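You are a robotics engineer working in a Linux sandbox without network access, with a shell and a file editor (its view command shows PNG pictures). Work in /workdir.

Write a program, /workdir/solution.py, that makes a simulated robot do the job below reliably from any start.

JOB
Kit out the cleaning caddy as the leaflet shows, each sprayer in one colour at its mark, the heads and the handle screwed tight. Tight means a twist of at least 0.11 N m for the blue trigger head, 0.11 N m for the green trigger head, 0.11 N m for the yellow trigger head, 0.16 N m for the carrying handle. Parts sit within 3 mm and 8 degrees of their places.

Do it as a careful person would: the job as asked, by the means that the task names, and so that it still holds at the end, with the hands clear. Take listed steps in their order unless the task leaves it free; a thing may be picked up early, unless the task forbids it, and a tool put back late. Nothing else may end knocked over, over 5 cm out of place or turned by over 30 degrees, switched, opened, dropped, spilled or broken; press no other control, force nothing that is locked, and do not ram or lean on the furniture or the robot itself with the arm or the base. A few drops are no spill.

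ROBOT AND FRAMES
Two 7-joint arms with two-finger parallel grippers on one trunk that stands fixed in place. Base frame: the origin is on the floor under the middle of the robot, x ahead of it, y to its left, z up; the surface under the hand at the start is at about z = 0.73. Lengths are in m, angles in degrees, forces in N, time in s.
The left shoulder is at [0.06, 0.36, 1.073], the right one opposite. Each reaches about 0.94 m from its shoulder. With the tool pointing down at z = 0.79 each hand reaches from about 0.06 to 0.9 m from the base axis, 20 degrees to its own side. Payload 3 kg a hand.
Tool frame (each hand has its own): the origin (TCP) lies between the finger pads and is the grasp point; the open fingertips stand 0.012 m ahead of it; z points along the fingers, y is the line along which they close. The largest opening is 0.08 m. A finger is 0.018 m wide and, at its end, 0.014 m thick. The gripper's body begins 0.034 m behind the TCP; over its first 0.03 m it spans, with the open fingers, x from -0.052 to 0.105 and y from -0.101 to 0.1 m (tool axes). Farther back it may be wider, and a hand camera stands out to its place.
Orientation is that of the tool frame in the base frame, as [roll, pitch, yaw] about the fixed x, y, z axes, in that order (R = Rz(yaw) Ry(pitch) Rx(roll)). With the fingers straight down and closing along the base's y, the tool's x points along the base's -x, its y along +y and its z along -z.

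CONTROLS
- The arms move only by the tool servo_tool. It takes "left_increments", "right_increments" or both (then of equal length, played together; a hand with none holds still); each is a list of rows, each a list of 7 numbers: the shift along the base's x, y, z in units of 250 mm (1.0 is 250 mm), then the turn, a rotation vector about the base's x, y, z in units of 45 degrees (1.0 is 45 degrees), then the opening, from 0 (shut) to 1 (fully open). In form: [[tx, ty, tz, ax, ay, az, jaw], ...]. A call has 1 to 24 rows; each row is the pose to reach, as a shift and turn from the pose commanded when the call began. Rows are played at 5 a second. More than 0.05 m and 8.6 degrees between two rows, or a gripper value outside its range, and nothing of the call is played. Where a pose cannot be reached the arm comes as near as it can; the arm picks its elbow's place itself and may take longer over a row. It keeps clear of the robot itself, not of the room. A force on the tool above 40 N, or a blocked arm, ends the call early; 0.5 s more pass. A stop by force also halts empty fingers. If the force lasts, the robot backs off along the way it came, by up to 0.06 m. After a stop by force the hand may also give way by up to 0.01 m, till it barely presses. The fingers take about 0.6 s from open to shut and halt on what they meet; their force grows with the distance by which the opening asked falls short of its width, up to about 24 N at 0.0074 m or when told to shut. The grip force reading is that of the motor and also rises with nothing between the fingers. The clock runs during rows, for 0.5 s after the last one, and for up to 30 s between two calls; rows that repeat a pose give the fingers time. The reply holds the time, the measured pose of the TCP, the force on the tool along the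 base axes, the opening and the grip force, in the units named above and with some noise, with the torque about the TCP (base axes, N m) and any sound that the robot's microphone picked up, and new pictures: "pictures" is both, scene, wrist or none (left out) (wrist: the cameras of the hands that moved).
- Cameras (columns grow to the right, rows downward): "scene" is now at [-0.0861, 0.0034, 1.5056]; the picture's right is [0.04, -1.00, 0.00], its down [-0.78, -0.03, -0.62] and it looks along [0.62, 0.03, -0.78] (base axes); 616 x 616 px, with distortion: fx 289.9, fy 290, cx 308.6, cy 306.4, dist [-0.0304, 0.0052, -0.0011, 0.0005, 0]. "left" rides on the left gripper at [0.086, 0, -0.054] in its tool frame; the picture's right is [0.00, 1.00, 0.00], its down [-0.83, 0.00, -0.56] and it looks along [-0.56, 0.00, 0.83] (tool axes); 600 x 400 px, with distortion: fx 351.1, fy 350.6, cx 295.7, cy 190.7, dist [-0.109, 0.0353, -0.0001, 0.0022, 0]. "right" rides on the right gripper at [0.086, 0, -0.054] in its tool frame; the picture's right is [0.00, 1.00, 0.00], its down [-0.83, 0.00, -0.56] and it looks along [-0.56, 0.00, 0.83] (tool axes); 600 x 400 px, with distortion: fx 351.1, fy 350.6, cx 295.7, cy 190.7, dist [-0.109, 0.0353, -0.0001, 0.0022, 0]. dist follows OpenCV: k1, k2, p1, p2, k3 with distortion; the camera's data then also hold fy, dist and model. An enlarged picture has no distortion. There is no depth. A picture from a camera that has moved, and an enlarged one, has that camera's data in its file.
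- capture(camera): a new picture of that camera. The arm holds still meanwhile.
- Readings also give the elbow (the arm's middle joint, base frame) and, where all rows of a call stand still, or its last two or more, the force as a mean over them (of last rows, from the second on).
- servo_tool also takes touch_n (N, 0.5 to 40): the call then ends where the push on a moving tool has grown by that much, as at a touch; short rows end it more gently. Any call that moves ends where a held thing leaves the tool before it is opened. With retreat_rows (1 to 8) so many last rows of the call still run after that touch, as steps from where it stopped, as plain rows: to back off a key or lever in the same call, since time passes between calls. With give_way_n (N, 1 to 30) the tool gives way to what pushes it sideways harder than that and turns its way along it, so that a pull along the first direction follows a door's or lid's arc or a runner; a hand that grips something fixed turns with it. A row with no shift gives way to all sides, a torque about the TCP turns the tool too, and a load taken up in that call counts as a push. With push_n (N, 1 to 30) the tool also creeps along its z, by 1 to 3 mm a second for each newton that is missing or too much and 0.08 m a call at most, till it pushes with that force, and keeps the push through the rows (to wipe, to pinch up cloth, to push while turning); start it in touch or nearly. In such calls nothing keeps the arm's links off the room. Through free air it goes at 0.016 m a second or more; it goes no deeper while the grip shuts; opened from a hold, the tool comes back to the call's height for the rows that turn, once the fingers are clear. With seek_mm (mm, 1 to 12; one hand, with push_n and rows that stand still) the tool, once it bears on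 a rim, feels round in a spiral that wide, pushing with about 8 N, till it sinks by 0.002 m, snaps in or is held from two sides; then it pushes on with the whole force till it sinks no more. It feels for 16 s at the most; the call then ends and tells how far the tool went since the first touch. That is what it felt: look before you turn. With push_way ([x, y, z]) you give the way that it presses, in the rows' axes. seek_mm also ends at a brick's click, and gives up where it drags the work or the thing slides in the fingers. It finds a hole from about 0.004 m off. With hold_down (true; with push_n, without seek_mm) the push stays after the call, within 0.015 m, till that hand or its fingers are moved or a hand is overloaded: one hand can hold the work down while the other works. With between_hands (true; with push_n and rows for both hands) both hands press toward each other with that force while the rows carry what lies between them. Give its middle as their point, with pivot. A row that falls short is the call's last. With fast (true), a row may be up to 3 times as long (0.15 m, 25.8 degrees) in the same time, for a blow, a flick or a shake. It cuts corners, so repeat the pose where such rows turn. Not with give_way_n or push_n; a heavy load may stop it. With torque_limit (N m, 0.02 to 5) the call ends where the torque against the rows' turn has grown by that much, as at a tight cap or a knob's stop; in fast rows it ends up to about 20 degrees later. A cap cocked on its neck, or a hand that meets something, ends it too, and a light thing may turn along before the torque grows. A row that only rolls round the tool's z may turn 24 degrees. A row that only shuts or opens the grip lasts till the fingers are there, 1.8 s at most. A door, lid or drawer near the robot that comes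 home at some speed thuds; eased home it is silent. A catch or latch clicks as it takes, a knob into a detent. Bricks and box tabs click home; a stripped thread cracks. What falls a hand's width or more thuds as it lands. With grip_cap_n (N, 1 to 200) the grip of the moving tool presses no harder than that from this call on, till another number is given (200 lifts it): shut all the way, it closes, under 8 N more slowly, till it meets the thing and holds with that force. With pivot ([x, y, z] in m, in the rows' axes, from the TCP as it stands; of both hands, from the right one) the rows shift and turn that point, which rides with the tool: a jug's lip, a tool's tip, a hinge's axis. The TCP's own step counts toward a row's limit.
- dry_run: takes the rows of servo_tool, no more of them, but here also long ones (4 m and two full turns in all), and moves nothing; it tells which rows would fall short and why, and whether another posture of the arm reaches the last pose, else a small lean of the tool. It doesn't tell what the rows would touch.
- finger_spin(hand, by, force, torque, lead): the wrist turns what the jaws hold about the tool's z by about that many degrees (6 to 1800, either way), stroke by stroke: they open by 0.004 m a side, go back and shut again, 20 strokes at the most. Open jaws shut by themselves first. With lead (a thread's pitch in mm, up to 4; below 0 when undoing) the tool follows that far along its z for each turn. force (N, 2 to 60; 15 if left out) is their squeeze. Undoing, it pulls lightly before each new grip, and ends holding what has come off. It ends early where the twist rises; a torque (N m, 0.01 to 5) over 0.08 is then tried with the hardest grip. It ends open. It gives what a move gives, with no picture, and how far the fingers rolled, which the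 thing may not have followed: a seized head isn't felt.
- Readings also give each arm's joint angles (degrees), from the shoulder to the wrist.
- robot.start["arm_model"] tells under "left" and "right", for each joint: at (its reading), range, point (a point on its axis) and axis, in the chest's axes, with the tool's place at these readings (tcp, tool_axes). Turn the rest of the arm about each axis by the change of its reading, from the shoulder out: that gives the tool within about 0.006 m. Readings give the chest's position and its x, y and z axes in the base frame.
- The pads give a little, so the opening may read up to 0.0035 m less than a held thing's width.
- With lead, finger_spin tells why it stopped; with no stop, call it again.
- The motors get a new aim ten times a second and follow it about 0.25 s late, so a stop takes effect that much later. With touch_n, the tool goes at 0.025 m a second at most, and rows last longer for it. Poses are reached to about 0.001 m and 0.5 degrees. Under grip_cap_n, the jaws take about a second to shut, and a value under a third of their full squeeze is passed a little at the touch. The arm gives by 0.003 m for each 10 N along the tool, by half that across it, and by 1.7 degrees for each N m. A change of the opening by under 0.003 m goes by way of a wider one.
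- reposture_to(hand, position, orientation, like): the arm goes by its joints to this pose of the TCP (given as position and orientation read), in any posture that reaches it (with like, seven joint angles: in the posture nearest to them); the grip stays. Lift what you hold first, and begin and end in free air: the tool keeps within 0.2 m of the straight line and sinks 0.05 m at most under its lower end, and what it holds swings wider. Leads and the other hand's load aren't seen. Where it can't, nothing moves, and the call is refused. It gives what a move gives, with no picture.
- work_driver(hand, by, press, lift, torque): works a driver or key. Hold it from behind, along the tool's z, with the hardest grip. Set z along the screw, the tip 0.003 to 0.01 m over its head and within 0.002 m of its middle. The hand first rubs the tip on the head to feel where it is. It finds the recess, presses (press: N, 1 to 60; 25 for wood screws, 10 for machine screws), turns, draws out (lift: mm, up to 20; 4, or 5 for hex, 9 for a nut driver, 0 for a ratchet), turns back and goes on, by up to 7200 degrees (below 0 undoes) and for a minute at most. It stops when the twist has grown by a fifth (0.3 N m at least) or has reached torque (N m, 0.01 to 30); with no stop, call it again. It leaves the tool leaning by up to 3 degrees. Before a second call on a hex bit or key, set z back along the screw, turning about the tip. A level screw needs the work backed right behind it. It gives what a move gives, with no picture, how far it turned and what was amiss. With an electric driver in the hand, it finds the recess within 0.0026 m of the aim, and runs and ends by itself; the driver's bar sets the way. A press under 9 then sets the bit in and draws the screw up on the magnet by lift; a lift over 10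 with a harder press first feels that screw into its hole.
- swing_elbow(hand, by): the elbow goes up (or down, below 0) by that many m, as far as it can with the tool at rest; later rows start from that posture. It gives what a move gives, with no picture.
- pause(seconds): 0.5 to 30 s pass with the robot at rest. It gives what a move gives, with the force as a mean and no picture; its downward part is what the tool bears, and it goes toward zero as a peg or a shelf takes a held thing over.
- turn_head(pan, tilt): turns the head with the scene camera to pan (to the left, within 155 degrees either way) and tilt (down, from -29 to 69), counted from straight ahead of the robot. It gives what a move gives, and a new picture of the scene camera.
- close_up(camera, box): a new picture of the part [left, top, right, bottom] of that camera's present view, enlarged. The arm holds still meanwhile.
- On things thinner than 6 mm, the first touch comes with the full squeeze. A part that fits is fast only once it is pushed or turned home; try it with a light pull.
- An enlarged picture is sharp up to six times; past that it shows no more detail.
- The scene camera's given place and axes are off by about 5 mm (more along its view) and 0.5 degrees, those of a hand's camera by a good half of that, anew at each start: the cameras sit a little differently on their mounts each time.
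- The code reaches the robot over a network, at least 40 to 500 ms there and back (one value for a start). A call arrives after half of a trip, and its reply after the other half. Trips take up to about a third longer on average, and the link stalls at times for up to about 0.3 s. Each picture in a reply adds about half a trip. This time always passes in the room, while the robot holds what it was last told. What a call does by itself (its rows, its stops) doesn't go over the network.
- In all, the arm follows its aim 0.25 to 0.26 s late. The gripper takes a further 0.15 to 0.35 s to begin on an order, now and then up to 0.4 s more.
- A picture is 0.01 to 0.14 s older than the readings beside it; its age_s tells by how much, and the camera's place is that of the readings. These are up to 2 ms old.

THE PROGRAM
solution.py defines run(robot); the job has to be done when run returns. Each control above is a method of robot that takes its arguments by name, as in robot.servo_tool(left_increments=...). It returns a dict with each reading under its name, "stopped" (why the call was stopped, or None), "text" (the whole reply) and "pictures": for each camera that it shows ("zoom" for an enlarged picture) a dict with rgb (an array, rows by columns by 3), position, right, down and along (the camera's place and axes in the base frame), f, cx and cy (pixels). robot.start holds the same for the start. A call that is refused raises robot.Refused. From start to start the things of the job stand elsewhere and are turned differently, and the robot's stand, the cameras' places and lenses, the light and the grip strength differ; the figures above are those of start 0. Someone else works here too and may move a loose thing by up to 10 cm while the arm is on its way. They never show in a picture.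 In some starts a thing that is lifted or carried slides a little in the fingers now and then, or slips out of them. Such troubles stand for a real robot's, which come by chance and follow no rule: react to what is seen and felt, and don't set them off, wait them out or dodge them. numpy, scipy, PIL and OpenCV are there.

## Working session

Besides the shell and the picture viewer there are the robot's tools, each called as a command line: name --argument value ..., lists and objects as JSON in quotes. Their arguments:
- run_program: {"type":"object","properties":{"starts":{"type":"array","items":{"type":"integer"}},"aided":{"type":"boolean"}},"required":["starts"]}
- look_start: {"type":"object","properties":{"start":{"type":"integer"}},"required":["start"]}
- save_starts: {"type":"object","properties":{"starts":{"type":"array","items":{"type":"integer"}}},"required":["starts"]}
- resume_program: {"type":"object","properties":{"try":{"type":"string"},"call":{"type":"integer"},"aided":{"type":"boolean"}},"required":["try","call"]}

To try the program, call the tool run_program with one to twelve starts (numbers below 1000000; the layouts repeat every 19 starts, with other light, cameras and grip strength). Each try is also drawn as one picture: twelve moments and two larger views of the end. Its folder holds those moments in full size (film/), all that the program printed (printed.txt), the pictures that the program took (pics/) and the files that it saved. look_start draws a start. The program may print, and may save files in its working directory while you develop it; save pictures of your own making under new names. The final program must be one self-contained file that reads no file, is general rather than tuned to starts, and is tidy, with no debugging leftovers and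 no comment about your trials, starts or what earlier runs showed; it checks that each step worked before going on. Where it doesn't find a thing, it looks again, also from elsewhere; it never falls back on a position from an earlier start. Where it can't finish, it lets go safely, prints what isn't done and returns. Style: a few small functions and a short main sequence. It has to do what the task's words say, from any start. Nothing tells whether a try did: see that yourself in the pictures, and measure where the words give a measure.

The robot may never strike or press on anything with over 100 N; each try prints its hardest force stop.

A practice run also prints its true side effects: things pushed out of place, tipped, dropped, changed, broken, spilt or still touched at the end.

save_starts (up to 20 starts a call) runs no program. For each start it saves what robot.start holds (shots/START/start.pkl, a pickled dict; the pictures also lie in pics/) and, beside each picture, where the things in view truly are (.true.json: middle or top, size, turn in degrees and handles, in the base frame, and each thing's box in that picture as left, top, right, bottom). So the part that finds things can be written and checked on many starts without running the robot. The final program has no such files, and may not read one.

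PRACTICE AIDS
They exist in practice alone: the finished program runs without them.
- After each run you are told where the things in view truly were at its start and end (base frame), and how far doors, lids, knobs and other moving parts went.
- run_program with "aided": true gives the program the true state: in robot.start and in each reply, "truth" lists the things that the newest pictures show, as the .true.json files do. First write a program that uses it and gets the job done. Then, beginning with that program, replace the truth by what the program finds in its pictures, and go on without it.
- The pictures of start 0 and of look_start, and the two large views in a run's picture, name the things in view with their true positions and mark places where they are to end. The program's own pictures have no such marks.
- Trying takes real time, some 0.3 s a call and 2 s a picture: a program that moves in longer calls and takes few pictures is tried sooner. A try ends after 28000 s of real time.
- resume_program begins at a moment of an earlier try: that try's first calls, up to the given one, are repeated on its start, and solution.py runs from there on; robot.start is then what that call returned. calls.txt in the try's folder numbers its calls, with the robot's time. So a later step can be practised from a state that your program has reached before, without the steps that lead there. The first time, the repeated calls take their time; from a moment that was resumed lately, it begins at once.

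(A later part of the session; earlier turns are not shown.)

```bash
cd /workdir; cat src/a_shapes.py
```

```text
"""Kit out the cleaning caddy: bottles, neck rings, dip tubes, trigger heads, handle, accessories.

Every thing is modelled as a few convex solids. The same models serve to find it in the
pictures (by colour, then by its edges) and to keep the hands clear of it. Models are written
in mm about the middle of the thing's foot; all else is in m, degrees and the base frame.
"""
import itertools
from collections import namedtuple
from functools import lru_cache

import cv2
import numpy as np
from scipy.spatial import ConvexHull
from scipy.spatial.distance import cdist
from scipy.spatial.transform import Rotation

TABLE = 0.73
UP = np.array([0.0, 0.0, 1.0])
COLOURS = ("blue", "green", "yellow")


class Trouble(Exception):
    """A step did not work out, and may be tried again."""


class Impasse(Exception):
    """The job cannot be finished."""


# ---------------------------------------------------------------- geometry

def frame(position=(0, 0, 0), yaw=0.0, axes=None):
    pose = np.eye(4)
    cos, sin = np.cos(np.radians(yaw)), np.sin(np.radians(yaw))
    pose[:3, :3] = [[cos, -sin, 0], [sin, cos, 0], [0, 0, 1]] if axes is None else axes
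    pose[:3, 3] = position
    return pose


def nudge(change):
    """The frame of a small shift (mm) and turn (degrees)."""
    return frame(change[:3] / 1000, axes=cv2.Rodrigues(np.radians(change[3:6]))[0])


def carry(pose, points):
    return points @ pose[:3, :3].T + pose[:3, 3]


def unit(v):
    return v / (np.linalg.norm(v, axis=-1, keepdims=True) + 1e-12)


def wrap(angle, period=360):
    return (angle + period / 2) % period - period / 2


def tilt_of(pose):
    return np.degrees(np.arccos(np.clip(pose[2, 2], -1, 1)))


def heading(v):
    return np.degrees(np.arctan2(v[1], v[0]))


def yaw_of(pose):
    return heading(pose[:, 0])


def across(v, axis):
    return unit(v - (v @ axis) * axis)


def swung(pose, pivot, way, to, short=0.0):
    """The pose turned about the pivot so that the direction way comes to another, but for short degrees."""
    angle = np.arccos(np.clip(way @ to, -1, 1)) - np.radians(short)
    return frame(pivot, axes=cv2.Rodrigues(unit(np.cross(way, to)) * angle)[0]) @ frame(-pivot) @ pose


class Solid:
    """A convex piece of one colour. A flat one is a mark or an opening in a surface."""

    def __init__(self, colour, corners):
        self.colour = colour
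        self.corners = np.array(corners, float) / 1000
        self.flat = np.ptp(self.corners, axis=0).min() < 3e-4
        self.hull = ConvexHull(self.corners)
        self.planes = np.unique(self.hull.equations.round(6), axis=0)
        self.rim = np.vstack([self.corners, self.edges(0.02)[:, 0]])

    def distance(self, points):
        return (points @ self.planes[:, :3].T + self.planes[:, 3]).max(-1)

    def gap(self, points):
        """How far the nearest of the points is, told up to 0.035 m."""
        for axis, (low, high) in enumerate(zip(self.corners.min(0) - 0.035, self.corners.max(0) + 0.035)):
            points = points[(points[:, axis] > low) & (points[:, axis] < high)]
        return self.distance(points).min(initial=0.035)

    def hides(self, eye, points):
        """Which points lie behind this piece, seen from the eye."""
        start = self.planes[:, :3] @ eye + self.planes[:, 3] + 2e-4
        rate = (points - eye) @ self.planes[:, :3].T + 1e-12
        reach = -start / rate
        enter = np.where(rate < 0, reach, 0).max(1)
        return enter < np.where(rate > 0, reach, 1).min(1).clip(max=1)

    def edges(self, spacing):
        """Rows of: a point on an edge, the edge's direction, the normals of its two faces."""
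        normals, rows = self.hull.equations[:, :3], []
        for face, (corners, beside) in enumerate(zip(self.hull.simplices, self.hull.neighbors)):
            for k, other in enumerate(beside):
                a, b = self.corners[np.delete(corners, k)]
                length = np.linalg.norm(b - a)
                if other > face and normals[face] @ normals[other] < 0.9999 and length > 5e-4:
                    count = int(length / spacing) + 1
                    rows += [[a + (b - a) * (i + 0.5) / count, (b - a) / length,
                              normals[face], normals[other]] for i in range(count)]
        return np.array(rows)

    def skin(self, spacing):
        """Points spread over the surface, and their normals."""
        faces = self.corners[self.hull.simplices]
        area = np.linalg.norm(np.cross(faces[:, 1] - faces[:, 0], faces[:, 2] - faces[:, 0]), axis=1)
        count = max(12, int(area.sum() / 2 / spacing ** 2))
        which = np.searchsorted(np.cumsum(area), (np.arange(count) + 0.5) / count * area.sum())
        mix = np.random.default_rng(0).dirichlet([1, 1, 1], count)
        return np.einsum("nk,nkd->nd", mix, faces[which]), self.hull.equations[which, :3]


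def lathe(*profile, at=(0, 0), sides=32):
    """Corners of a body of revolution, from (radius, height) pairs."""
    turn = np.arange(sides) * 2 * np.pi / sides
    return np.array([[at[0] + r * np.cos(a), at[1] + r * np.sin(a), z] for r, z in profile for a in turn])


def box(x, y, z):
    return np.array(list(itertools.product(x, y, z)), float)


def square(width, depth, z, at=(0, 0), radius=0):
    """Corners of an upright box with rounded upright edges."""
    corners = [(at[0] + i * (width / 2 - radius), at[1] + j * (depth / 2 - radius))
               for i in (-1, 1) for j in (-1, 1)]
    return np.vstack([lathe(*[(radius, h) for h in z], at=c, sides=16 if radius else 1) for c in corners])


def level(corners, height):
    """Lay an upright body down along x, at this height."""
    return corners[:, [2, 0, 1]] + [0, 0, height]


class Shape:
    """A thing's solids, with sample points on its edges and on its outer surface."""

    def __init__(self, *pieces, period=0, yaws=None, flips=1):
        self.solids = [Solid(*piece) for piece in pieces]
        self.period = period  # the turn after which it looks the same; 0 for a round thing
        self.flips = flips  # how many ways up it looks the same
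        self.yaws = yaws or (0, period)
        self.corners = np.vstack([s.corners for s in self.solids])
        self.top = self.corners[:, 2].max()
        self.radius = np.linalg.norm(self.corners[:, :2], axis=1).max()
        self.leeway = np.clip(1.7 / self.radius, 14, 45) if period else 0  # how far off a first guess at its turn may be
        size = np.linalg.norm(np.ptp(self.corners, axis=0))
        self.edges = np.vstack([s.edges(size / 40) for s in self.solids])
        self.skin = {}
        for solid in self.solids:
            points, normals = solid.skin(np.clip(size / 25, 0.002, 0.009))
            bare = np.all([s.distance(points + 1e-4 * normals) > 0 for s in self.solids], axis=0)
            self.skin.setdefault(solid.colour, []).extend(zip(points[bare], normals[bare]))
        self.skin = {colour: np.array(rows) for colour, rows in self.skin.items() if rows}
        self.cloud = np.vstack([self.edges[:, 0]] + [rows[:, 0] for rows in self.skin.values()])
        self.colour = self.solids[0].colour
        self.middle = self.skin[self.colour][:, 0].mean(0) if self.colour else self.corners.mean(0)

    def spun_like(self, pose, model):
        """Of the poses that look like this one, the nearest to the model."""
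        turn = yaw_of(np.linalg.inv(model) @ pose)
        return pose @ frame(yaw=(wrap(turn, self.period) if self.period else 0) - turn)

    def most_upright(self, pose):
        """Of the poses that look like this one, the one with the least tilt."""
        middle = self.top / 2 * UP
        rolls = [nudge(np.r_[0, 0, 0, roll, 0, 0]) for roll in range(0, 360, 360 // self.flips)]
        return min((pose @ frame(middle) @ roll @ frame(-middle) for roll in rolls), key=tilt_of)

    def apart(self, pose, model):
        """How far the corners at one pose are from those at another, on average."""
        return np.linalg.norm(carry(self.spun_like(pose, model) - model, self.corners), axis=1).mean()


# ---------------------------------------------------------------- the things

SOCKETS = {"blue": (-100, 40), "green": (0, 40), "yellow": (100, 40)}
STUD, BOSS, BRUSH_POCKET, PUMICE_POCKET = (0, -25), (50, -47), (110, -40), (-100, -40)
MARKS = [(colour, square(40, 10, (29.8, 29.95), (x, 7))) for colour, (x, _) in SOCKETS.items()]


def caddy_shape():
    top = (29.8, 29.95)
    return Shape(
        ("wood", square(300, 160, (0, 29.8))),
        *MARKS,
        *[(None, square(46, 46, top, at)) for at in SOCKETS.values()],
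        (None, square(62, 37, top, PUMICE_POCKET)),
        (None, square(49, 49, top, BRUSH_POCKET)),
        (None, lathe((3.7, 30), (3.7, 41.3), (2.8, 42.2), at=STUD, sides=12)),
        (None, lathe((21.4, 30.4), (21.4, 34.5), (18.5, 37.5), at=BOSS)),
        period=360)


def rack_shape():
    return Shape(
        ("wood", square(180, 76, (0, 6))),
        ("wood", square(160, 44, (100, 106))),
        *[("wood", square(8, 44, (6, 100), (x, 0))) for x in (-76, 76)],
        period=180)


def leaflet_shape():
    def sheet(corners, *depths):
        return [[0.495 * up + 0.869 * d - 75, y, 0.869 * up - 0.495 * d + 2] for y, up in corners for d in depths]

    return Shape(("print", sheet(itertools.product((-209, 209), (3, 305)), 0, 3)),
                 ("wood", sheet(itertools.product((-164, -38), (15, 83)), -0.5, 0)),
                 ("wood", sheet([(185, 245), (105, 232), (112, 200), (196, 218)], -0.5, 0)),
                 period=360, yaws=(-40, 40))


def bottle_shape(colour):
    return Shape(
        (colour, square(44.7, 44.7, (33.2, 63), radius=8.6)),
        (None, np.vstack([square(44, 44, (0, 73.8), radius=8), square(37, 37, (78,), radius=5)])),
        ("white", lathe((13.7, 78), (13.7, 104))),
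        (None, lathe((10.6, 104), (10.6, 104.15))),
        period=90)


def ring_shape(colour):
    return Shape((colour, lathe((19.1, 0), (19.1, 6.6), (18.7, 7))),
                 (None, lathe((14.1, 7), (14.1, 7.15))), flips=2)


def tube_shape():
    return Shape(("pale", lathe((12.7, 90.5), (12.7, 92.2))),
                 ("pale", lathe((6, 92.2), (6, 101.4), (5, 102.4))),
                 ("pale", lathe((3.1, 0.4), (3.1, 90.5), sides=12)))


def head_shape(colour):
    side = np.array([(-32.8, 52.4), (8.3, 52.6), (22.7, 46.9), (25.1, 35.3), (12.4, 29.2), (-10, 29.3), (-32.8, 37.8)])
    middle = side.mean(0)
    body = [[x, y, z] for y, size in ((8.4, 1), (9.3, 0.93), (-8.4, 1), (-9.3, 0.93))
            for x, z in middle + (side - middle) * [0.5 + size / 2, size]]
    return Shape(
        (colour, body),
        (colour, lathe((17, 0), (17, 17.5), (15.5, 19))),
        (colour, lathe((10.6, 19), (10.6, 29.3))),
        ("white", level(lathe((7.2, -32.8), (7.2, -40.9), (5.2, -42.9), sides=16), 45.5)),
        (None, [[x, y, z] for x, z in ((-29.3, 37), (-22.6, 35), (-37.3, 10.5), (-31.2, 8.5)) for y in (-4.9, 4.9)]),
        period=360)


def handle_shape():
    return Shape(("black", level(lathe((6.7, -40), (8.7, -38), (8.7, 38), (6.7, 40), sides=24), 146.5)),
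                 ("black", lathe((6.6, 12), (6.6, 140), sides=24)),
                 ("black", lathe((20, 0), (20, 10), (12, 12))),
                 period=180)


def funnel_shape():
    return Shape(("orange", lathe((25, 0), (25.2, 11.3), (6.3, 36.4))),
                 ("orange", lathe((6.3, 35), (6, 58.2))),
                 (None, lathe((3.7, 58.2), (3.7, 58.35))))


def brush_shape():
    return Shape(("wood", lathe((23.2, 20.2), (23.2, 30.5), (21, 33))),
                 ("wood", lathe((10.8, 33), (10.8, 46))),
                 ("wood", lathe((10.8, 45), (15.8, 50.2), (15.8, 56.8), (14.6, 59.2), (7, 60.5))),
                 (None, lathe((22, 0), (23, 20.2))))


def pumice_shape():
    return Shape(("stone", np.vstack([square(59.8, 34.8, (2, 34.2), radius=2.7), square(55.6, 30.6, (0, 36.2), radius=1)])),
                 period=180, flips=4)


class Thing:
    """A thing and where it is believed to be: in the room, or on what carries it."""

    def __init__(self, name, shape, place=None, carrier=None):
        self.name, self.shape, self.place, self.carrier = name, shape, place, carrier

    @property
    def pose(self):
        return self.place if self.carrier is None else self.carrier.pose @ self.place

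    @pose.setter
    def pose(self, pose):
        self.place = pose if self.carrier is None else np.linalg.inv(self.carrier.pose) @ pose

    def at(self, place, carrier=None):
        """The same thing, imagined elsewhere."""
        return Thing(self.name, self.shape, place, carrier)

    @property
    def ground(self):
        """The thing on the table that bears this one, or else the thing itself."""
        return self.carrier.ground if self.carrier else self

    @property
    def middle(self):
        return carry(self.pose, self.shape.middle)

    @property
    def fallen(self):
        return tilt_of(self.pose) > 15

    @property
    def standing(self):
        """Whether it stands upright on the table."""
        return not self.carrier and tilt_of(self.pose) < 6 and abs(self.pose[2, 3] - TABLE) < 0.004

    def rest_on(self, carrier):
        pose = self.pose
        self.carrier = carrier
        self.pose = pose

    def hides(self, eye, points):
        back = np.linalg.inv(self.pose)
        eye, points = carry(back, eye), carry(back, points)
        return np.any([s.hides(eye, points) for s in self.shape.solids if not s.flat], axis=0)
```

```bash
cd /workdir; cat src/b_vision.py src/c_arm.py
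```

```text
# ---------------------------------------------------------------- seeing

def ramp(value, low, high):
    return np.clip((value - low) / (high - low), 0, 1)


def closed(image, size):
    return cv2.morphologyEx(image, cv2.MORPH_CLOSE, np.ones((size, size), np.uint8))


def sample(image, pixels):
    batches = np.array_split(pixels.astype(np.float32), len(pixels) // 30000 + 1)
    return np.vstack([cv2.remap(image, batch, None, cv2.INTER_LINEAR) for batch in batches])


class View:
    """A picture with its camera, and how well each of its pixels fits each colour."""

    def __init__(self, picture, mount=np.zeros(7), fingers=()):
        axes = np.array([picture[k] for k in ("right", "down", "along")]).T
        self.given = frame(picture["position"], axes=Rotation.from_matrix(axes).as_matrix())
        self.mount, self.fingers = mount, list(fingers)
        self.focal = np.array([picture["f"], picture.get("fy", picture["f"])])
        self.centre = np.array([picture["cx"], picture["cy"]])
        self.lens = picture.get("dist", np.zeros(5))
        rgb = cv2.GaussianBlur(picture["rgb"].astype(np.float32), (0, 0), 0.7)
        self.size = np.array(rgb.shape[1::-1])
        rgb /= self.table_colour(rgb)
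        shade = np.log(rgb + 0.15)
        self.contrast = 2 * shade - shade.mean(2, keepdims=True)
        self.colours = self.sort_colours(rgb)

    @property
    def eye(self):
        return carry(self.given, self.mount[:3] / 1000)

    def pixels(self, points, mount=None):
        mount = self.mount if mount is None else mount
        camera = self.given @ nudge(mount)
        x, y, z = np.moveaxis((points - camera[:3, 3]) @ camera[:3, :3], -1, 0)
        z = np.maximum(z, 1e-3) / (1 + mount[6] / 100)
        x, y = np.clip(x / z, -1.6, 1.6), np.clip(y / z, -1.6, 1.6)
        k1, k2, p1, p2, _ = self.lens
        r = x * x + y * y
        bulge = 1 + r * (k1 + k2 * r) + 2 * (p1 * y + p2 * x)
        return np.stack([x * bulge + p2 * r, y * bulge + p1 * r], -1) * self.focal + self.centre

    def inside(self, pixels):
        return ((pixels > 2) & (pixels < self.size - 3)).all(-1)

    def table_colour(self, rgb):
        """The colour of the grey table top, which serves as the white balance."""
        pixels = self.pixels(box(np.arange(0.2, 0.9, 0.01), np.arange(-0.6, 0.6, 0.01), [TABLE]))
        pixels = pixels[self.inside(pixels)].astype(int)
        seen = rgb[pixels[:, 1], pixels[:, 0]] if len(pixels) > 50 else rgb.reshape(-1, 3)[::50]
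        purity = np.ptp(seen, axis=1) / (seen.max(1) + 1)
        return np.median(seen[purity <= max(0.27, np.percentile(purity, 15))], axis=0) + 1

    @staticmethod
    def sort_colours(rgb):
        hue, purity, value = cv2.split(cv2.cvtColor(rgb, cv2.COLOR_RGB2HSV))
        grey, lit = ramp(purity, 0.3, 0.18), ramp(value, 0.12, 0.25)
        speckle = np.sqrt(abs(cv2.cornerMinEigenVal(np.log(rgb.mean(2) + 0.1), 7))) + 1e-6
        relief = rgb[..., 1] / (cv2.morphologyEx(rgb[..., 1], cv2.MORPH_OPEN, np.ones((51, 51), np.uint8)) + 0.05)
        white, ink = ramp(value, 1.1, 1.3) * grey, closed(value, 7) > 1.16 * value + 0.02
        return {
            "blue": ramp(abs(hue - 218), 35, 20) * ramp(purity, 0.25, 0.45) * lit,
            "green": ramp(abs(hue - 142), 50, 30) * ramp(purity, 0.15, 0.35) * lit,
            "yellow": ramp(abs(hue - 49), 12, 9) * ramp(purity, 0.25, 0.45) * lit,
            "orange": ramp(abs(hue - 14), 11, 8) * ramp(purity, 0.4, 0.6),
            "wood": ramp(abs(hue - 31.5), 10, 7) * ramp(purity, 0.22, 0.38),
            "black": ramp(value, 0.7, 0.52) * ramp(purity, 0.4, 0.25),
            "white": white,
            "pale": ramp(relief, 1.1, 1.3) * ramp(purity, 0.4, 0.25) * ramp(value, 0.8, 1),
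            "print": closed(ramp(cv2.blur(1.0 * ink, (25, 25)), 0.02, 0.08) * closed(white, 25), 61),
            "stone": ramp(speckle / np.median(speckle), 1.5, 3) * grey * ramp(abs(value - 0.9), 0.6, 0.45)}

    def cover(self, thing, margin):
        """The pixels that a thing takes up."""
        mask = np.zeros(self.size[::-1], np.uint8)
        for solid in thing.shape.solids:
            points = carry(thing.pose, solid.rim)
            points = points[(points - self.eye) @ self.given[:3, 2] > 0.01]
            if len(points):
                cv2.fillConvexPoly(mask, cv2.convexHull(self.pixels(points).round().astype(np.int32)), 1)
        return cv2.dilate(mask, np.ones((2 * margin + 1,) * 2, np.uint8)) > 0


def outline(view, thing, others):
    """The points of the thing's edges that show in this view, and the edges' directions."""
    pose = thing.pose
    points = carry(pose, thing.shape.edges[:, 0])
    along, face, other = np.moveaxis(thing.shape.edges[:, 1:] @ pose[:3, :3].T, 1, 0)
    towards = unit(view.eye - points)
    a, b = (face * towards).sum(1), (other * towards).sum(1)
    crease = (np.minimum(a, b) > 0.15) & ((face * other).sum(1) < 0.5)
    shows = ((a * b < 0) | crease) & view.inside(view.pixels(points))
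    points, along, towards = points[shows], along[shows], towards[shows]
    outwards = unit(face + other)[shows]
    for blocker in [thing, *others, *view.fingers]:
        if len(points):
            shows = ~blocker.hides(view.eye, points + 3e-4 * outwards)
            points, along, outwards = points[shows], along[shows], outwards[shows]
    return points, along


def edge_profiles(view, points, along, steps):
    """The model points' pixels, the normals of their edges, and the contrast at steps along these."""
    pixels = view.pixels(points)
    across = unit(view.pixels(points + 1e-4 * along) - pixels)[:, ::-1] * [1, -1]
    lines = pixels[:, None] + np.r_[steps[0] - 0.5, steps, steps[-1] + 0.5][:, None] * across[:, None]
    sideways = across[:, None, ::-1] * [1, -1]
    profile = sum(sample(view.contrast, lines + k * sideways) for k in (-1, 0, 1)) / 3
    return pixels, across, np.linalg.norm(profile[:, 2:] - profile[:, :-2], axis=2)


def nearest_edges(view, points, along, reach):
    """For each model point, the picture's edge within reach (px): its pixel, normal and strength."""
    steps = np.arange(-np.ceil(reach) - 1, np.ceil(reach) + 1.1, 0.5)
    pixels, across, slope = edge_profiles(view, points, along, steps)
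    before, here, after, steps = slope[:, :-2], slope[:, 1:-1], slope[:, 2:], steps[1:-1]
    merit = np.sqrt(here) * ((here >= before) & (here > after)) * np.exp(-(steps / reach) ** 2)
    best = np.arange(len(points)), merit.argmax(1)
    bend = np.minimum(before[best] - 2 * here[best] + after[best], -1e-6)
    offset = steps[best[1]] + 0.25 * np.clip((before[best] - after[best]) / bend, -1, 1)
    return pixels + offset[:, None] * across, across, ramp(here[best], 0.015, 0.08) * (merit[best] > 0)


def snap(thing, views, others, limits, about=None):
    """Of many shifts within limits (mm, degrees), make the one that lays the most edges on edges."""
    about = thing.pose if about is None else about
    steps, profiles = np.arange(-70, 70.1, 0.5), []
    for view in views:
        points, along = outline(view, thing, others)
        if len(points) > 8:
            points, along = points[::len(points) // 150 + 1], along[::len(points) // 150 + 1]
            pixels, across, slope = edge_profiles(view, points, along, steps)
            slopes = [((view.pixels(carry(about @ nudge(way) @ np.linalg.inv(about), points)) - pixels) * across).sum(1)
                      for way in np.eye(6)]
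            profiles.append((np.array(slopes), ramp(slope, 0.015, 0.1)))
    tries, random = np.zeros((1, 6)), np.random.default_rng(0)
    for spread, blur in ((1, 4), (0.15, 2)) if profiles else ():
        tries = np.clip(np.resize(tries, (4000, 6)) + random.uniform(-spread, spread, (4000, 6)) * limits,
                        np.negative(limits), limits)
        score = 0
        for slopes, strength in profiles:
            index = np.clip(2 * (tries @ slopes - steps[0]) + 0.5, 0, len(steps) - 1).astype(int)
            score += cv2.GaussianBlur(strength, (4 * blur + 1, 1), blur)[np.arange(len(strength)), index].sum(1)
        tries = tries[np.argsort(-score)[:20]]
    thing.pose = about @ nudge(tries[0]) @ np.linalg.inv(about) @ thing.pose


STANDING, TUMBLED = (20, 20, 0, 0, 0, 20), (10, 10, 10, 15, 15, 15)
REACH = (5, 3, 2, 1.2, 0.8, 0.8)


def fit(thing, views, others, slack=STANDING, about=None, reach=REACH):
    """Shift the thing until its edges lie on those in the pictures; return the share that does.

    slack tells how far (mm, degrees) it may shift and turn in the frame about; seven more values
    let the camera's mount give as well. reach tells how far (mm) an edge is sought in each round.
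    """
    start, about = thing.pose, thing.pose if about is None else about
    slack = np.r_[slack, np.zeros(13 - len(slack))]
    mount, change = views[0].mount, np.zeros(13)
    free = np.eye(13)[slack > 0] * slack

    def moved(by):
        return about @ nudge(by) @ np.linalg.inv(about) @ start

    def misses(by):
        return np.concatenate([
            ((view.pixels(carry(moved(by), points), view.mount + by[6:] - change[6:]) - pixels) * across).sum(1)
            for view, points, pixels, across, _, _ in matches])

    for span in reach:
        matches = []
        for view in views:
            points, along = outline(view, thing, others)
            if len(points) > 8:
                within = max(1.5, span / 1000 * view.focal[0] / np.linalg.norm(points.mean(0) - view.eye))
                matches.append((view, carry(np.linalg.inv(thing.pose), points),
                                *nearest_edges(view, points, along, within), np.full(len(points), within)))
        if not matches:
            thing.pose = start
            return 0.0
        strength, within = (np.concatenate([m[k] for m in matches]) for k in (4, 5))
        miss, step = misses(change), np.zeros(len(free))
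        slopes = np.array([misses(change + 1e-3 * way) - miss for way in free]).T * 1e3
        for _ in range(4):
            weight = strength / (1 + (3 * (miss + slopes @ step) / within) ** 2) / within ** 2
            step = -np.linalg.solve(slopes.T @ (weight[:, None] * slopes) + np.eye(len(free)),
                                    slopes.T @ (weight * miss) + change[slack > 0] / slack[slack > 0])
        change = change + step @ free
        thing.pose = moved(change)
        if slack[6:].any():
            for view in views:
                view.mount = mount + change[6:]
    return float(np.mean(strength * (abs(miss + slopes @ step) < 0.6 * within)))


def measure(thing, view, others, slack, limits, about=None, doubt=0.8):
    """Fit the thing in one view; where that leaves doubt, also from the best shifts within limits."""
    rival = thing.at(thing.pose)
    quality = fit(thing, [view], others, slack, about)
    for _ in range(2):
        if quality < doubt:
            snap(rival, [view], others, limits, about)
            better = fit(rival, [view], others, slack, about)
            if better > quality + 0.07:
                thing.pose, quality = rival.pose, better
    return quality


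def evidence(view, thing, others):
    """Per colour of the thing, a map from -1 (another colour) to 1; 0 where other things show."""
    free = np.ones(view.size[::-1], bool)
    for other in [*others, *view.fingers]:
        free &= ~view.cover(other, 3)
    return {c: (2 * view.colours[c] - 1) * free for c in thing.shape.skin if c}


def likeness(thing, view, maps, poses, halo=True):
    """How well the picture's colours fit the thing at each of these poses."""
    main = thing.shape.colour
    axes, places = poses[:, :3, :3].transpose(0, 2, 1), poses[:, None, :3, 3]
    total = 0
    for colour, image in maps.items():
        skin = thing.shape.skin[colour]
        skin = skin[::len(skin) // (70 if colour == main else 12) + 1]
        points = skin[:, 0] @ axes + places
        facing = np.maximum(((skin[:, 1] @ axes) * unit(view.eye - points)).sum(2), 0)
        share = 1 if len(maps) == 1 else 0.65 if colour == main else 0.35 / (len(maps) - 1)
        total += share * (facing * sample(image, view.pixels(points))).sum(1) / (facing.sum(1) + len(skin) / 20)
    if not halo:
        return total
    around = lathe((1.1 * thing.shape.radius + 0.006, thing.shape.skin[main][:, 0, 2].mean()), sides=12)
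    return total - np.maximum(sample(maps[main], view.pixels(around @ axes + places)), 0).mean(1)


def upright_poses(rows):
    """Poses on the table from rows of x, y and yaw."""
    poses = np.tile(frame((0, 0, TABLE)), (len(rows), 1, 1))
    poses[:, :3, :3] = Rotation.from_euler("z", rows[:, 2:], degrees=True).as_matrix()
    poses[:, :2, 3] = rows[:, :2]
    return poses


def prominence(thing, views, maps, spots):
    """How much a patch of the thing's main colour stands out at each of these spots."""
    total = 0
    for view, image in zip(views, maps):
        present = np.maximum(image[thing.shape.colour], 0)
        width = int(0.6 * thing.shape.radius * view.focal[0] / np.linalg.norm(view.eye - sighted(view))) * 2 + 1
        near = cv2.blur(present, (width, width)) - cv2.blur(present, (3 * width,) * 2)
        total = total + np.minimum(sample(near, view.pixels(spots)), 0.25)
    return total


def search(thing, views, others, area):
    """The likeliest few poses of the thing, standing on the table within area, each with its score."""
    shape, maps = thing.shape, [evidence(view, thing, others) for view in views]
    step = np.clip(shape.radius / 6, 0.004, 0.02)
    turn = np.degrees(step / shape.radius) if shape.period else 0
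    heights = TABLE + np.percentile(shape.skin[shape.colour][:, 0, 2], (10, 50, 90))
    spots = box(np.arange(*area[0], step), np.arange(*area[1], step), heights).reshape(-1, 3, 3)
    spots = spots[np.argsort(-prominence(thing, views, maps, spots).sum(1))[:400], 0, :2]

    def ranked(rows):
        score = np.zeros(len(rows))
        for view, image in zip(views, maps):
            middle = view.pixels(np.c_[rows[:, :2], np.full(len(rows), TABLE)])
            shows = np.flatnonzero((abs(middle - view.size / 2) < 0.7 * view.size).all(1))
            if len(shows):
                score[shows] += likeness(thing, view, image, upright_poses(rows[shows]))
        order = np.argsort(-score)
        return rows[order], score[order]

    yaws = np.arange(*shape.yaws, turn) if turn else [0]
    rows, _ = ranked(np.array([(*spot, yaw) for spot in spots for yaw in yaws]))
    found = []
    while len(rows) and len(found) < 5:
        best = rows[:1]
        rows = rows[(abs(rows - best)[:, :2].max(1) > 1.5 * step) | (abs(wrap(rows[:, 2] - best[0, 2], shape.period or 1)) > 2.5 * turn)]
        for scale in (1 / 2, 1 / 2, 1 / 4, 1 / 8):
            best, score = ranked(best[0] + np.unique(box(*[(-1, 0, 1)] * 3) * [step, step, turn], axis=0) * scale)
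        found.append((score[0], upright_poses(best)[0]))
    return sorted(found, key=lambda pair: -pair[0])


def resting(shape, count, random):
    """Random attitudes in which the shape lies on a face of its hull."""
    down = random.choice(Solid(None, 1000 * shape.corners).skin(0.002)[1], count)
    tip = unit(np.cross(UP, down) + 1e-9) * np.arccos(np.clip(-down[:, 2:], -1, 1))
    return (Rotation.from_rotvec(random.uniform(0, 2 * np.pi, (count, 1)) * UP) * Rotation.from_rotvec(tip)).as_matrix()


def search_tumbled(thing, views, others, spot):
    """The likeliest few poses, lying flat or in any attitude, of a thing whose main colour shows near this spot."""
    shape, random = thing.shape, np.random.default_rng(0)
    maps = [{colour: cv2.GaussianBlur(image, (0, 0), 2) for colour, image in evidence(view, thing, others).items()}
            for view in views]
    cube = spot + box(*[np.arange(-0.06, 0.061, 0.004)] * 3)
    cube = cube[cube[:, 2] > TABLE, None]
    votes = sum(np.maximum(sample(image[shape.colour], view.pixels(cube)), -0.3) for view, image in zip(views, maps))
    if votes.max() < 0.8:
        return []
    inside = cube[votes > 0.7 * votes.max()]

    def scored(middles, axes):
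        poses = np.tile(np.eye(4), (len(axes), 1, 1))
        poses[:, :3, :3], poses[:, :3, 3] = axes, middles - axes @ shape.middle
        sunk = np.maximum(TABLE - (axes[:, 2] @ shape.corners.T).min(1) - poses[:, 2, 3] - 0.002, 0)
        return poses, sum(likeness(thing, view, image, poses, halo=False) for view, image in zip(views, maps)) - 50 * sunk

    axes = np.vstack([resting(shape, 12000, random), Rotation.random(6000, 0).as_matrix()])
    middles = random.choice(inside, len(axes)) + random.normal(0, 0.007, (len(axes), 3))
    floors = TABLE + random.choice([0, 0, 0.03], 12000)
    middles[:12000, 2] = floors - (axes[:12000, 2] @ (shape.corners - shape.middle).T).min(1)
    poses, score = scored(middles, axes)
    poses = poses[np.argsort(-score)[:80]]
    for spread in (8, 6, 4, 3, 2, 1.4, 1):
        change = random.normal(0, spread, (80, 24, 6)) * (np.arange(24) > 0)[:, None]
        change, poses = change.reshape(-1, 6), np.repeat(poses, 24, axis=0)
        poses, score = scored(poses[:, :3, :3] @ shape.middle + poses[:, :3, 3] + change[:, :3] / 1500,
                              Rotation.from_rotvec(1.5 * change[:, 3:], degrees=True).as_matrix() @ poses[:, :3, :3])
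        best = score.reshape(80, 24).argmax(1) + 24 * np.arange(80)
        poses, score = poses[best], score[best]
    found = []
    for pose in poses[np.argsort(-score)]:
        if len(found) < 8 and all(shape.apart(pose, other) > 0.008 for other in found):
            found.append(pose)
    return found


def sighted(view):
    """The point of the table in the middle of the picture."""
    along = view.given[:3, 2]
    return view.eye + along * (TABLE - view.eye[2]) / along[2]


# ---------------------------------------------------------------- the arms
# An aim is (x, y, z, yaw, lean): the fingers point down, turned by yaw about the vertical and
# leaning about the line along which they close, the camera's side rising with the lean.

FINGER = Shape((None, box((-9.5, 9.5), (0, 14.5), (12, -9))),
               (None, np.vstack([box((-9.5, 9.5), (4, 14.5), [-9]), box((-11, 11), (14, 27), (-24, -45))])))
HAND = Shape((None, np.vstack([box((-21, 21), (-101.5, 101.5), [-34]), box((-32, 32), (-103, 103), (-100, -250))])),
             (None, box((-53, 0), (-18, 18), (-44, -250))),
             (None, [[x, y, z] for x, z in ((72, -62), (95, -48), (109, -68), (30, -88), (30, -250), (109, -250))
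                     for y in (-14, 14)]),
             (None, lathe((46, -105), (46, -300), sides=12)))
CAMERA, SIGHT = np.array([0.086, 0, -0.054]), np.array([-0.56, 0, 0.83])
UPPER_ARM, FOREARM, WRIST_BACK, WRIST_ASIDE = 0.327, 0.393, 0.207, 0.088
# Balls that enclose wrist and forearm: how far each lies toward the elbow and to the side, and its radius.
WRIST = np.array([(0, 0, 0.075), *[(back, side * way, 0.064) for way in (-1, 1) for back, side in
                                   ((0, 0.07), (0.06, 0.075), (0.12, 0.06), (0.2, 0.03))]])


def tool_frame(aim):
    lean = cv2.Rodrigues(np.radians([0.0, aim[4], 0.0]))[0]
    return frame(aim[:3], aim[3]) @ frame(axes=lean * [-1, 1, -1])


def aim_of(pose, near_yaw):
    yaw = heading(pose[:, 1]) - 90
    return np.r_[pose[:3, 3], near_yaw + wrap(yaw - near_yaw), np.degrees(np.arctan2(pose[2, 0], -pose[2, 2]))]


def raised(aim, by):
    return aim + [0, 0, by, 0, 0]


def backed(aim, by):
    """The aim drawn back along the fingers."""
    return aim - np.r_[by * tool_frame(aim)[:3, 2], 0, 0]


def way_up(aim, back, height):
    """Waypoints from an aim: back along the fingers, straight up to a height, and less leaning there."""
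    out = backed(aim, back)
    top = raised(out, max(height - out[2], 0))
    return [aim, out, top, np.r_[top[:4], np.clip(top[4], -34, 34)]]


def sighting(target, distance, yaw, lean):
    """The aim from which the hand's camera has the target in the middle of its picture."""
    axes = tool_frame([0, 0, 0, yaw, lean])[:3, :3]
    return np.r_[target - axes @ (CAMERA + distance * SIGHT), yaw, lean]


class Arm:
    """One arm: its readings, its moves and its camera."""

    def __init__(self, robot, side):
        self.robot, self.side, self.reply = robot, side, robot.start
        model = robot.start["arm_model"][side]
        self.shoulder = np.array(robot.start["chest position"]) + model["point"][1]
        self.outwards = np.sign(self.shoulder[1])
        way = -np.sign(np.dot(model["axis"][6], model["tool_axes"][2]))
        self.roll_range = np.sort(way * np.array(model["range"][6]))
        self.sent, self.aim = self.pose, aim_of(self.pose, 0)
        self.opening, self.held, self.mount = 0.08, None, np.zeros(7)
        self.free_moves, self.barred = 0, []

    def read(self, name):
        return np.array(self.reply[f"{self.side}_{name}"])

    @property
    def pose(self):
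        axes = Rotation.from_euler("xyz", self.read("orientation"), degrees=True).as_matrix()
        return frame(self.read("position"), axes=axes)

    def grips(self):
        return self.read("opening") > 0.004

    def avoids(self, aim):
        """Whether a move to an aim like this one has gone wrong before."""
        return any((abs(aim - other) < (0.07, 0.07, 0.07, 20, 8)).all() for other in self.barred)

    def bearing(self, point):
        return heading(point[:2] - self.shoulder[:2])

    def lowest_yaw(self):
        """How far the hand can turn clockwise where it is."""
        return self.bearing(self.aim) + self.roll_range[0] + 30

    def posture(self, aim):
        """The middles of the wrist's balls with the elbow up, and how hard the aim is to reach (inf: not at all)."""
        axes = tool_frame(aim)[:3, :3]
        flange = aim[:3] - WRIST_BACK * axes[:, 2]
        aside = home = across(self.shoulder - flange, axes[:, 2])
        for _ in range(2):
            wrist = flange + WRIST_ASIDE * aside
            span, out = np.linalg.norm(wrist - self.shoulder), unit(wrist - self.shoulder)
            dip = np.arccos(np.clip((FOREARM ** 2 + span ** 2 - UPPER_ARM ** 2) / (2 * FOREARM * span), -1, 1)) + 0.21
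            forearm = np.cos(dip) * out - np.sin(dip) * across(UP, out)
            aside = across(0.3 * home + forearm * np.sign(forearm @ home), axes[:, 2])
        plain = aim[3] - self.bearing(wrist)
        roll = plain + wrap(np.degrees(np.arctan2(aside @ axes[:, 1], aside @ axes[:, 0])) - plain)
        bend = np.degrees(np.arctan2(-forearm @ aside, forearm @ axes[:, 2]))
        room = np.array([(0.71 - span) / 0.05, (span - 0.225) / 0.05, (bend + 22) / 25, (165 - bend) / 20,
                         (roll - self.roll_range[0] - 10) / 20, (self.roll_range[1] - 10 - roll) / 20,
                         (aim[1] * self.outwards + 0.35) / 0.2, (flange[0] - 0.06) / 0.06])
        self.debug = span, bend, roll
        balls = wrist + WRIST[:, :2] @ [-forearm, np.cross(axes[:, 2], aside)]
        return balls, np.inf if room.min() < 0 else 3 * np.sum(np.maximum(1 - room, 0) ** 2)

    def gaps(self, aim, opening, cloud):
        """How far each piece of the hand, the wrist and the fingers stay from the table and the cloud."""
        tool, (balls, _) = tool_frame(aim), self.posture(aim)
        local = carry(np.linalg.inv(tool), cloud)
        gaps = [min(s.gap(local), carry(tool, s.corners)[:, 2].min() - TABLE) for s in HAND.solids]
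        high = cloud[cloud[:, 2] > balls[:, 2].min() - 0.11]
        gaps.append((np.minimum(cdist(balls, high).min(1, initial=1), balls[:, 2] - TABLE) - WRIST[:, 2]).min())
        local = local[cloud[:, 2] > aim[2] - tip_depth(aim[4])]
        local[:, 1] = abs(local[:, 1]) - opening / 2
        return np.array(gaps + [min(s.gap(local) for s in FINGER.solids)])

    def fingers(self):
        return [Thing("finger", FINGER, self.pose @ frame(yaw=yaw) @ frame((0, self.read("opening") / 2, 0)))
                for yaw in (0, 180)]

    def view(self):
        """The picture of the hand's camera that came with the last move, else a new one."""
        if self.side not in self.reply.get("pictures", {}):
            self.reply = {**self.reply, "pictures": self.robot.capture(camera=self.side)["pictures"]}
        if "view" not in self.reply:
            self.reply = {**self.reply, "view": View(self.reply["pictures"][self.side], self.mount, self.fingers())}
        return self.reply["view"]

    def stretch(self, aim, step=0.04, turn=7.5):
        """Rows (aims with the opening) from the present aim to this one, which becomes the present."""
        change = aim - self.aim
        count = int(np.ceil(max(np.linalg.norm(change[:3]) / step, np.hypot(*change[3:]) / turn, 1) - 1e-6))
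        rows = [np.r_[self.aim + change * (i + 1) / count, self.opening] for i in range(count)]
        self.aim = np.array(aim, float)
        return rows

    def rest(self, opening=None):
        """A row that stands still, and one that then sets the opening."""
        rows = self.stretch(self.aim)
        if opening is not None:
            self.opening = opening
            rows += self.stretch(self.aim)
        return rows

    def play(self, rows, look=False, **options):
        """Run the rows, in as many calls as it takes; return why they were stopped, if they were."""
        rows = rows + rows[-1:] if look else rows
        while rows:
            table, previous = [], np.zeros(3)
            for row in rows[:24]:
                turn = Rotation.from_matrix(tool_frame(row)[:3, :3] @ self.sent[:3, :3].T).as_rotvec(degrees=True)
                turn = min(turn, turn - 360 * unit(turn), key=lambda v: np.linalg.norm(v - previous))
                if table and np.linalg.norm(turn - previous) > 8.5 and np.linalg.norm(turn[:2]) > 0.01:
                    break
                table.append([*((row[:3] - self.sent[:3, 3]) / 0.25), *(turn / 45), row[5] / 0.08])
                previous = turn
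            last, rows = rows[len(table) - 1], rows[len(table):]
            try:
                self.reply = self.robot.servo_tool(**{f"{self.side}_increments": np.array(table).tolist()},
                                                   pictures="wrist" if look and not rows else "none", **options)
            except self.robot.Refused as refusal:
                self.go_on_from(self.sent)
                raise Trouble(str(refusal)) from refusal
            stopped = self.follow(last, options, not rows)
            if stopped:
                return stopped
        return None

    def follow(self, last, options, finished):
        """Keep track of the pose that the arm is commanded to after a call that was to end at last."""
        stopped, pose, sent = self.reply["stopped"], self.pose, tool_frame(last)
        miss, twist = self.lag(sent)
        if stopped or "push_n" in options:
            self.free_moves = 0
        if stopped and "row's line" in stopped:
            way = unit(sent[:3, 3] - self.sent[:3, 3])
            sent[:3, 3] += way * (miss @ way)
        elif not stopped and "push_n" in options and "seek_mm" not in options:
            sent[2, 3] = pose[2, 3] - 0.0003 * self.read("force")[2]
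        elif stopped or "seek_mm" in options or np.linalg.norm(miss) > 0.008 or np.linalg.norm(twist) > 4:
            self.go_on_from(pose)
            return stopped or "the arm fell short"
        self.sent = sent
        if finished or stopped:
            self.aim = np.r_[sent[:3, 3], last[3:5]]
        return stopped

    def lag(self, sent):
        """The shift and the turn from this pose to the measured one."""
        pose = self.pose
        return (pose - sent)[:3, 3], Rotation.from_matrix(pose[:3, :3] @ sent[:3, :3].T).as_rotvec(degrees=True)

    def go_on_from(self, pose):
        roll = self.read("joint angles")[6] * self.outwards
        self.sent, self.aim, self.free_moves = pose, aim_of(pose, roll + self.bearing(pose[:3, 3])), 0

    def move(self, *aims, look=False, step=0.04, **options):
        """Go through the aims. The mean lag of such moves tells what a stop has left as the commanded pose."""
        rows = []
        for aim in aims:
            if np.abs(aim - self.aim).max() > 1e-5:
                rows += rows[-1:] + self.stretch(aim, step)
        stopped = self.play(rows or self.rest(), look, **options)
        if not stopped:
            self.free_moves = min(self.free_moves + 1, 4)
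            miss, twist = np.array(self.lag(self.sent)) / self.free_moves
            self.sent = frame(self.sent[:3, 3] + miss, axes=cv2.Rodrigues(np.radians(twist))[0] @ self.sent[:3, :3])
        return stopped


def tip_depth(lean):
    """How far the fingertips reach below the grasp point."""
    return 0.012 * np.cos(np.radians(lean)) + 0.009 * abs(np.sin(np.radians(lean)))
```

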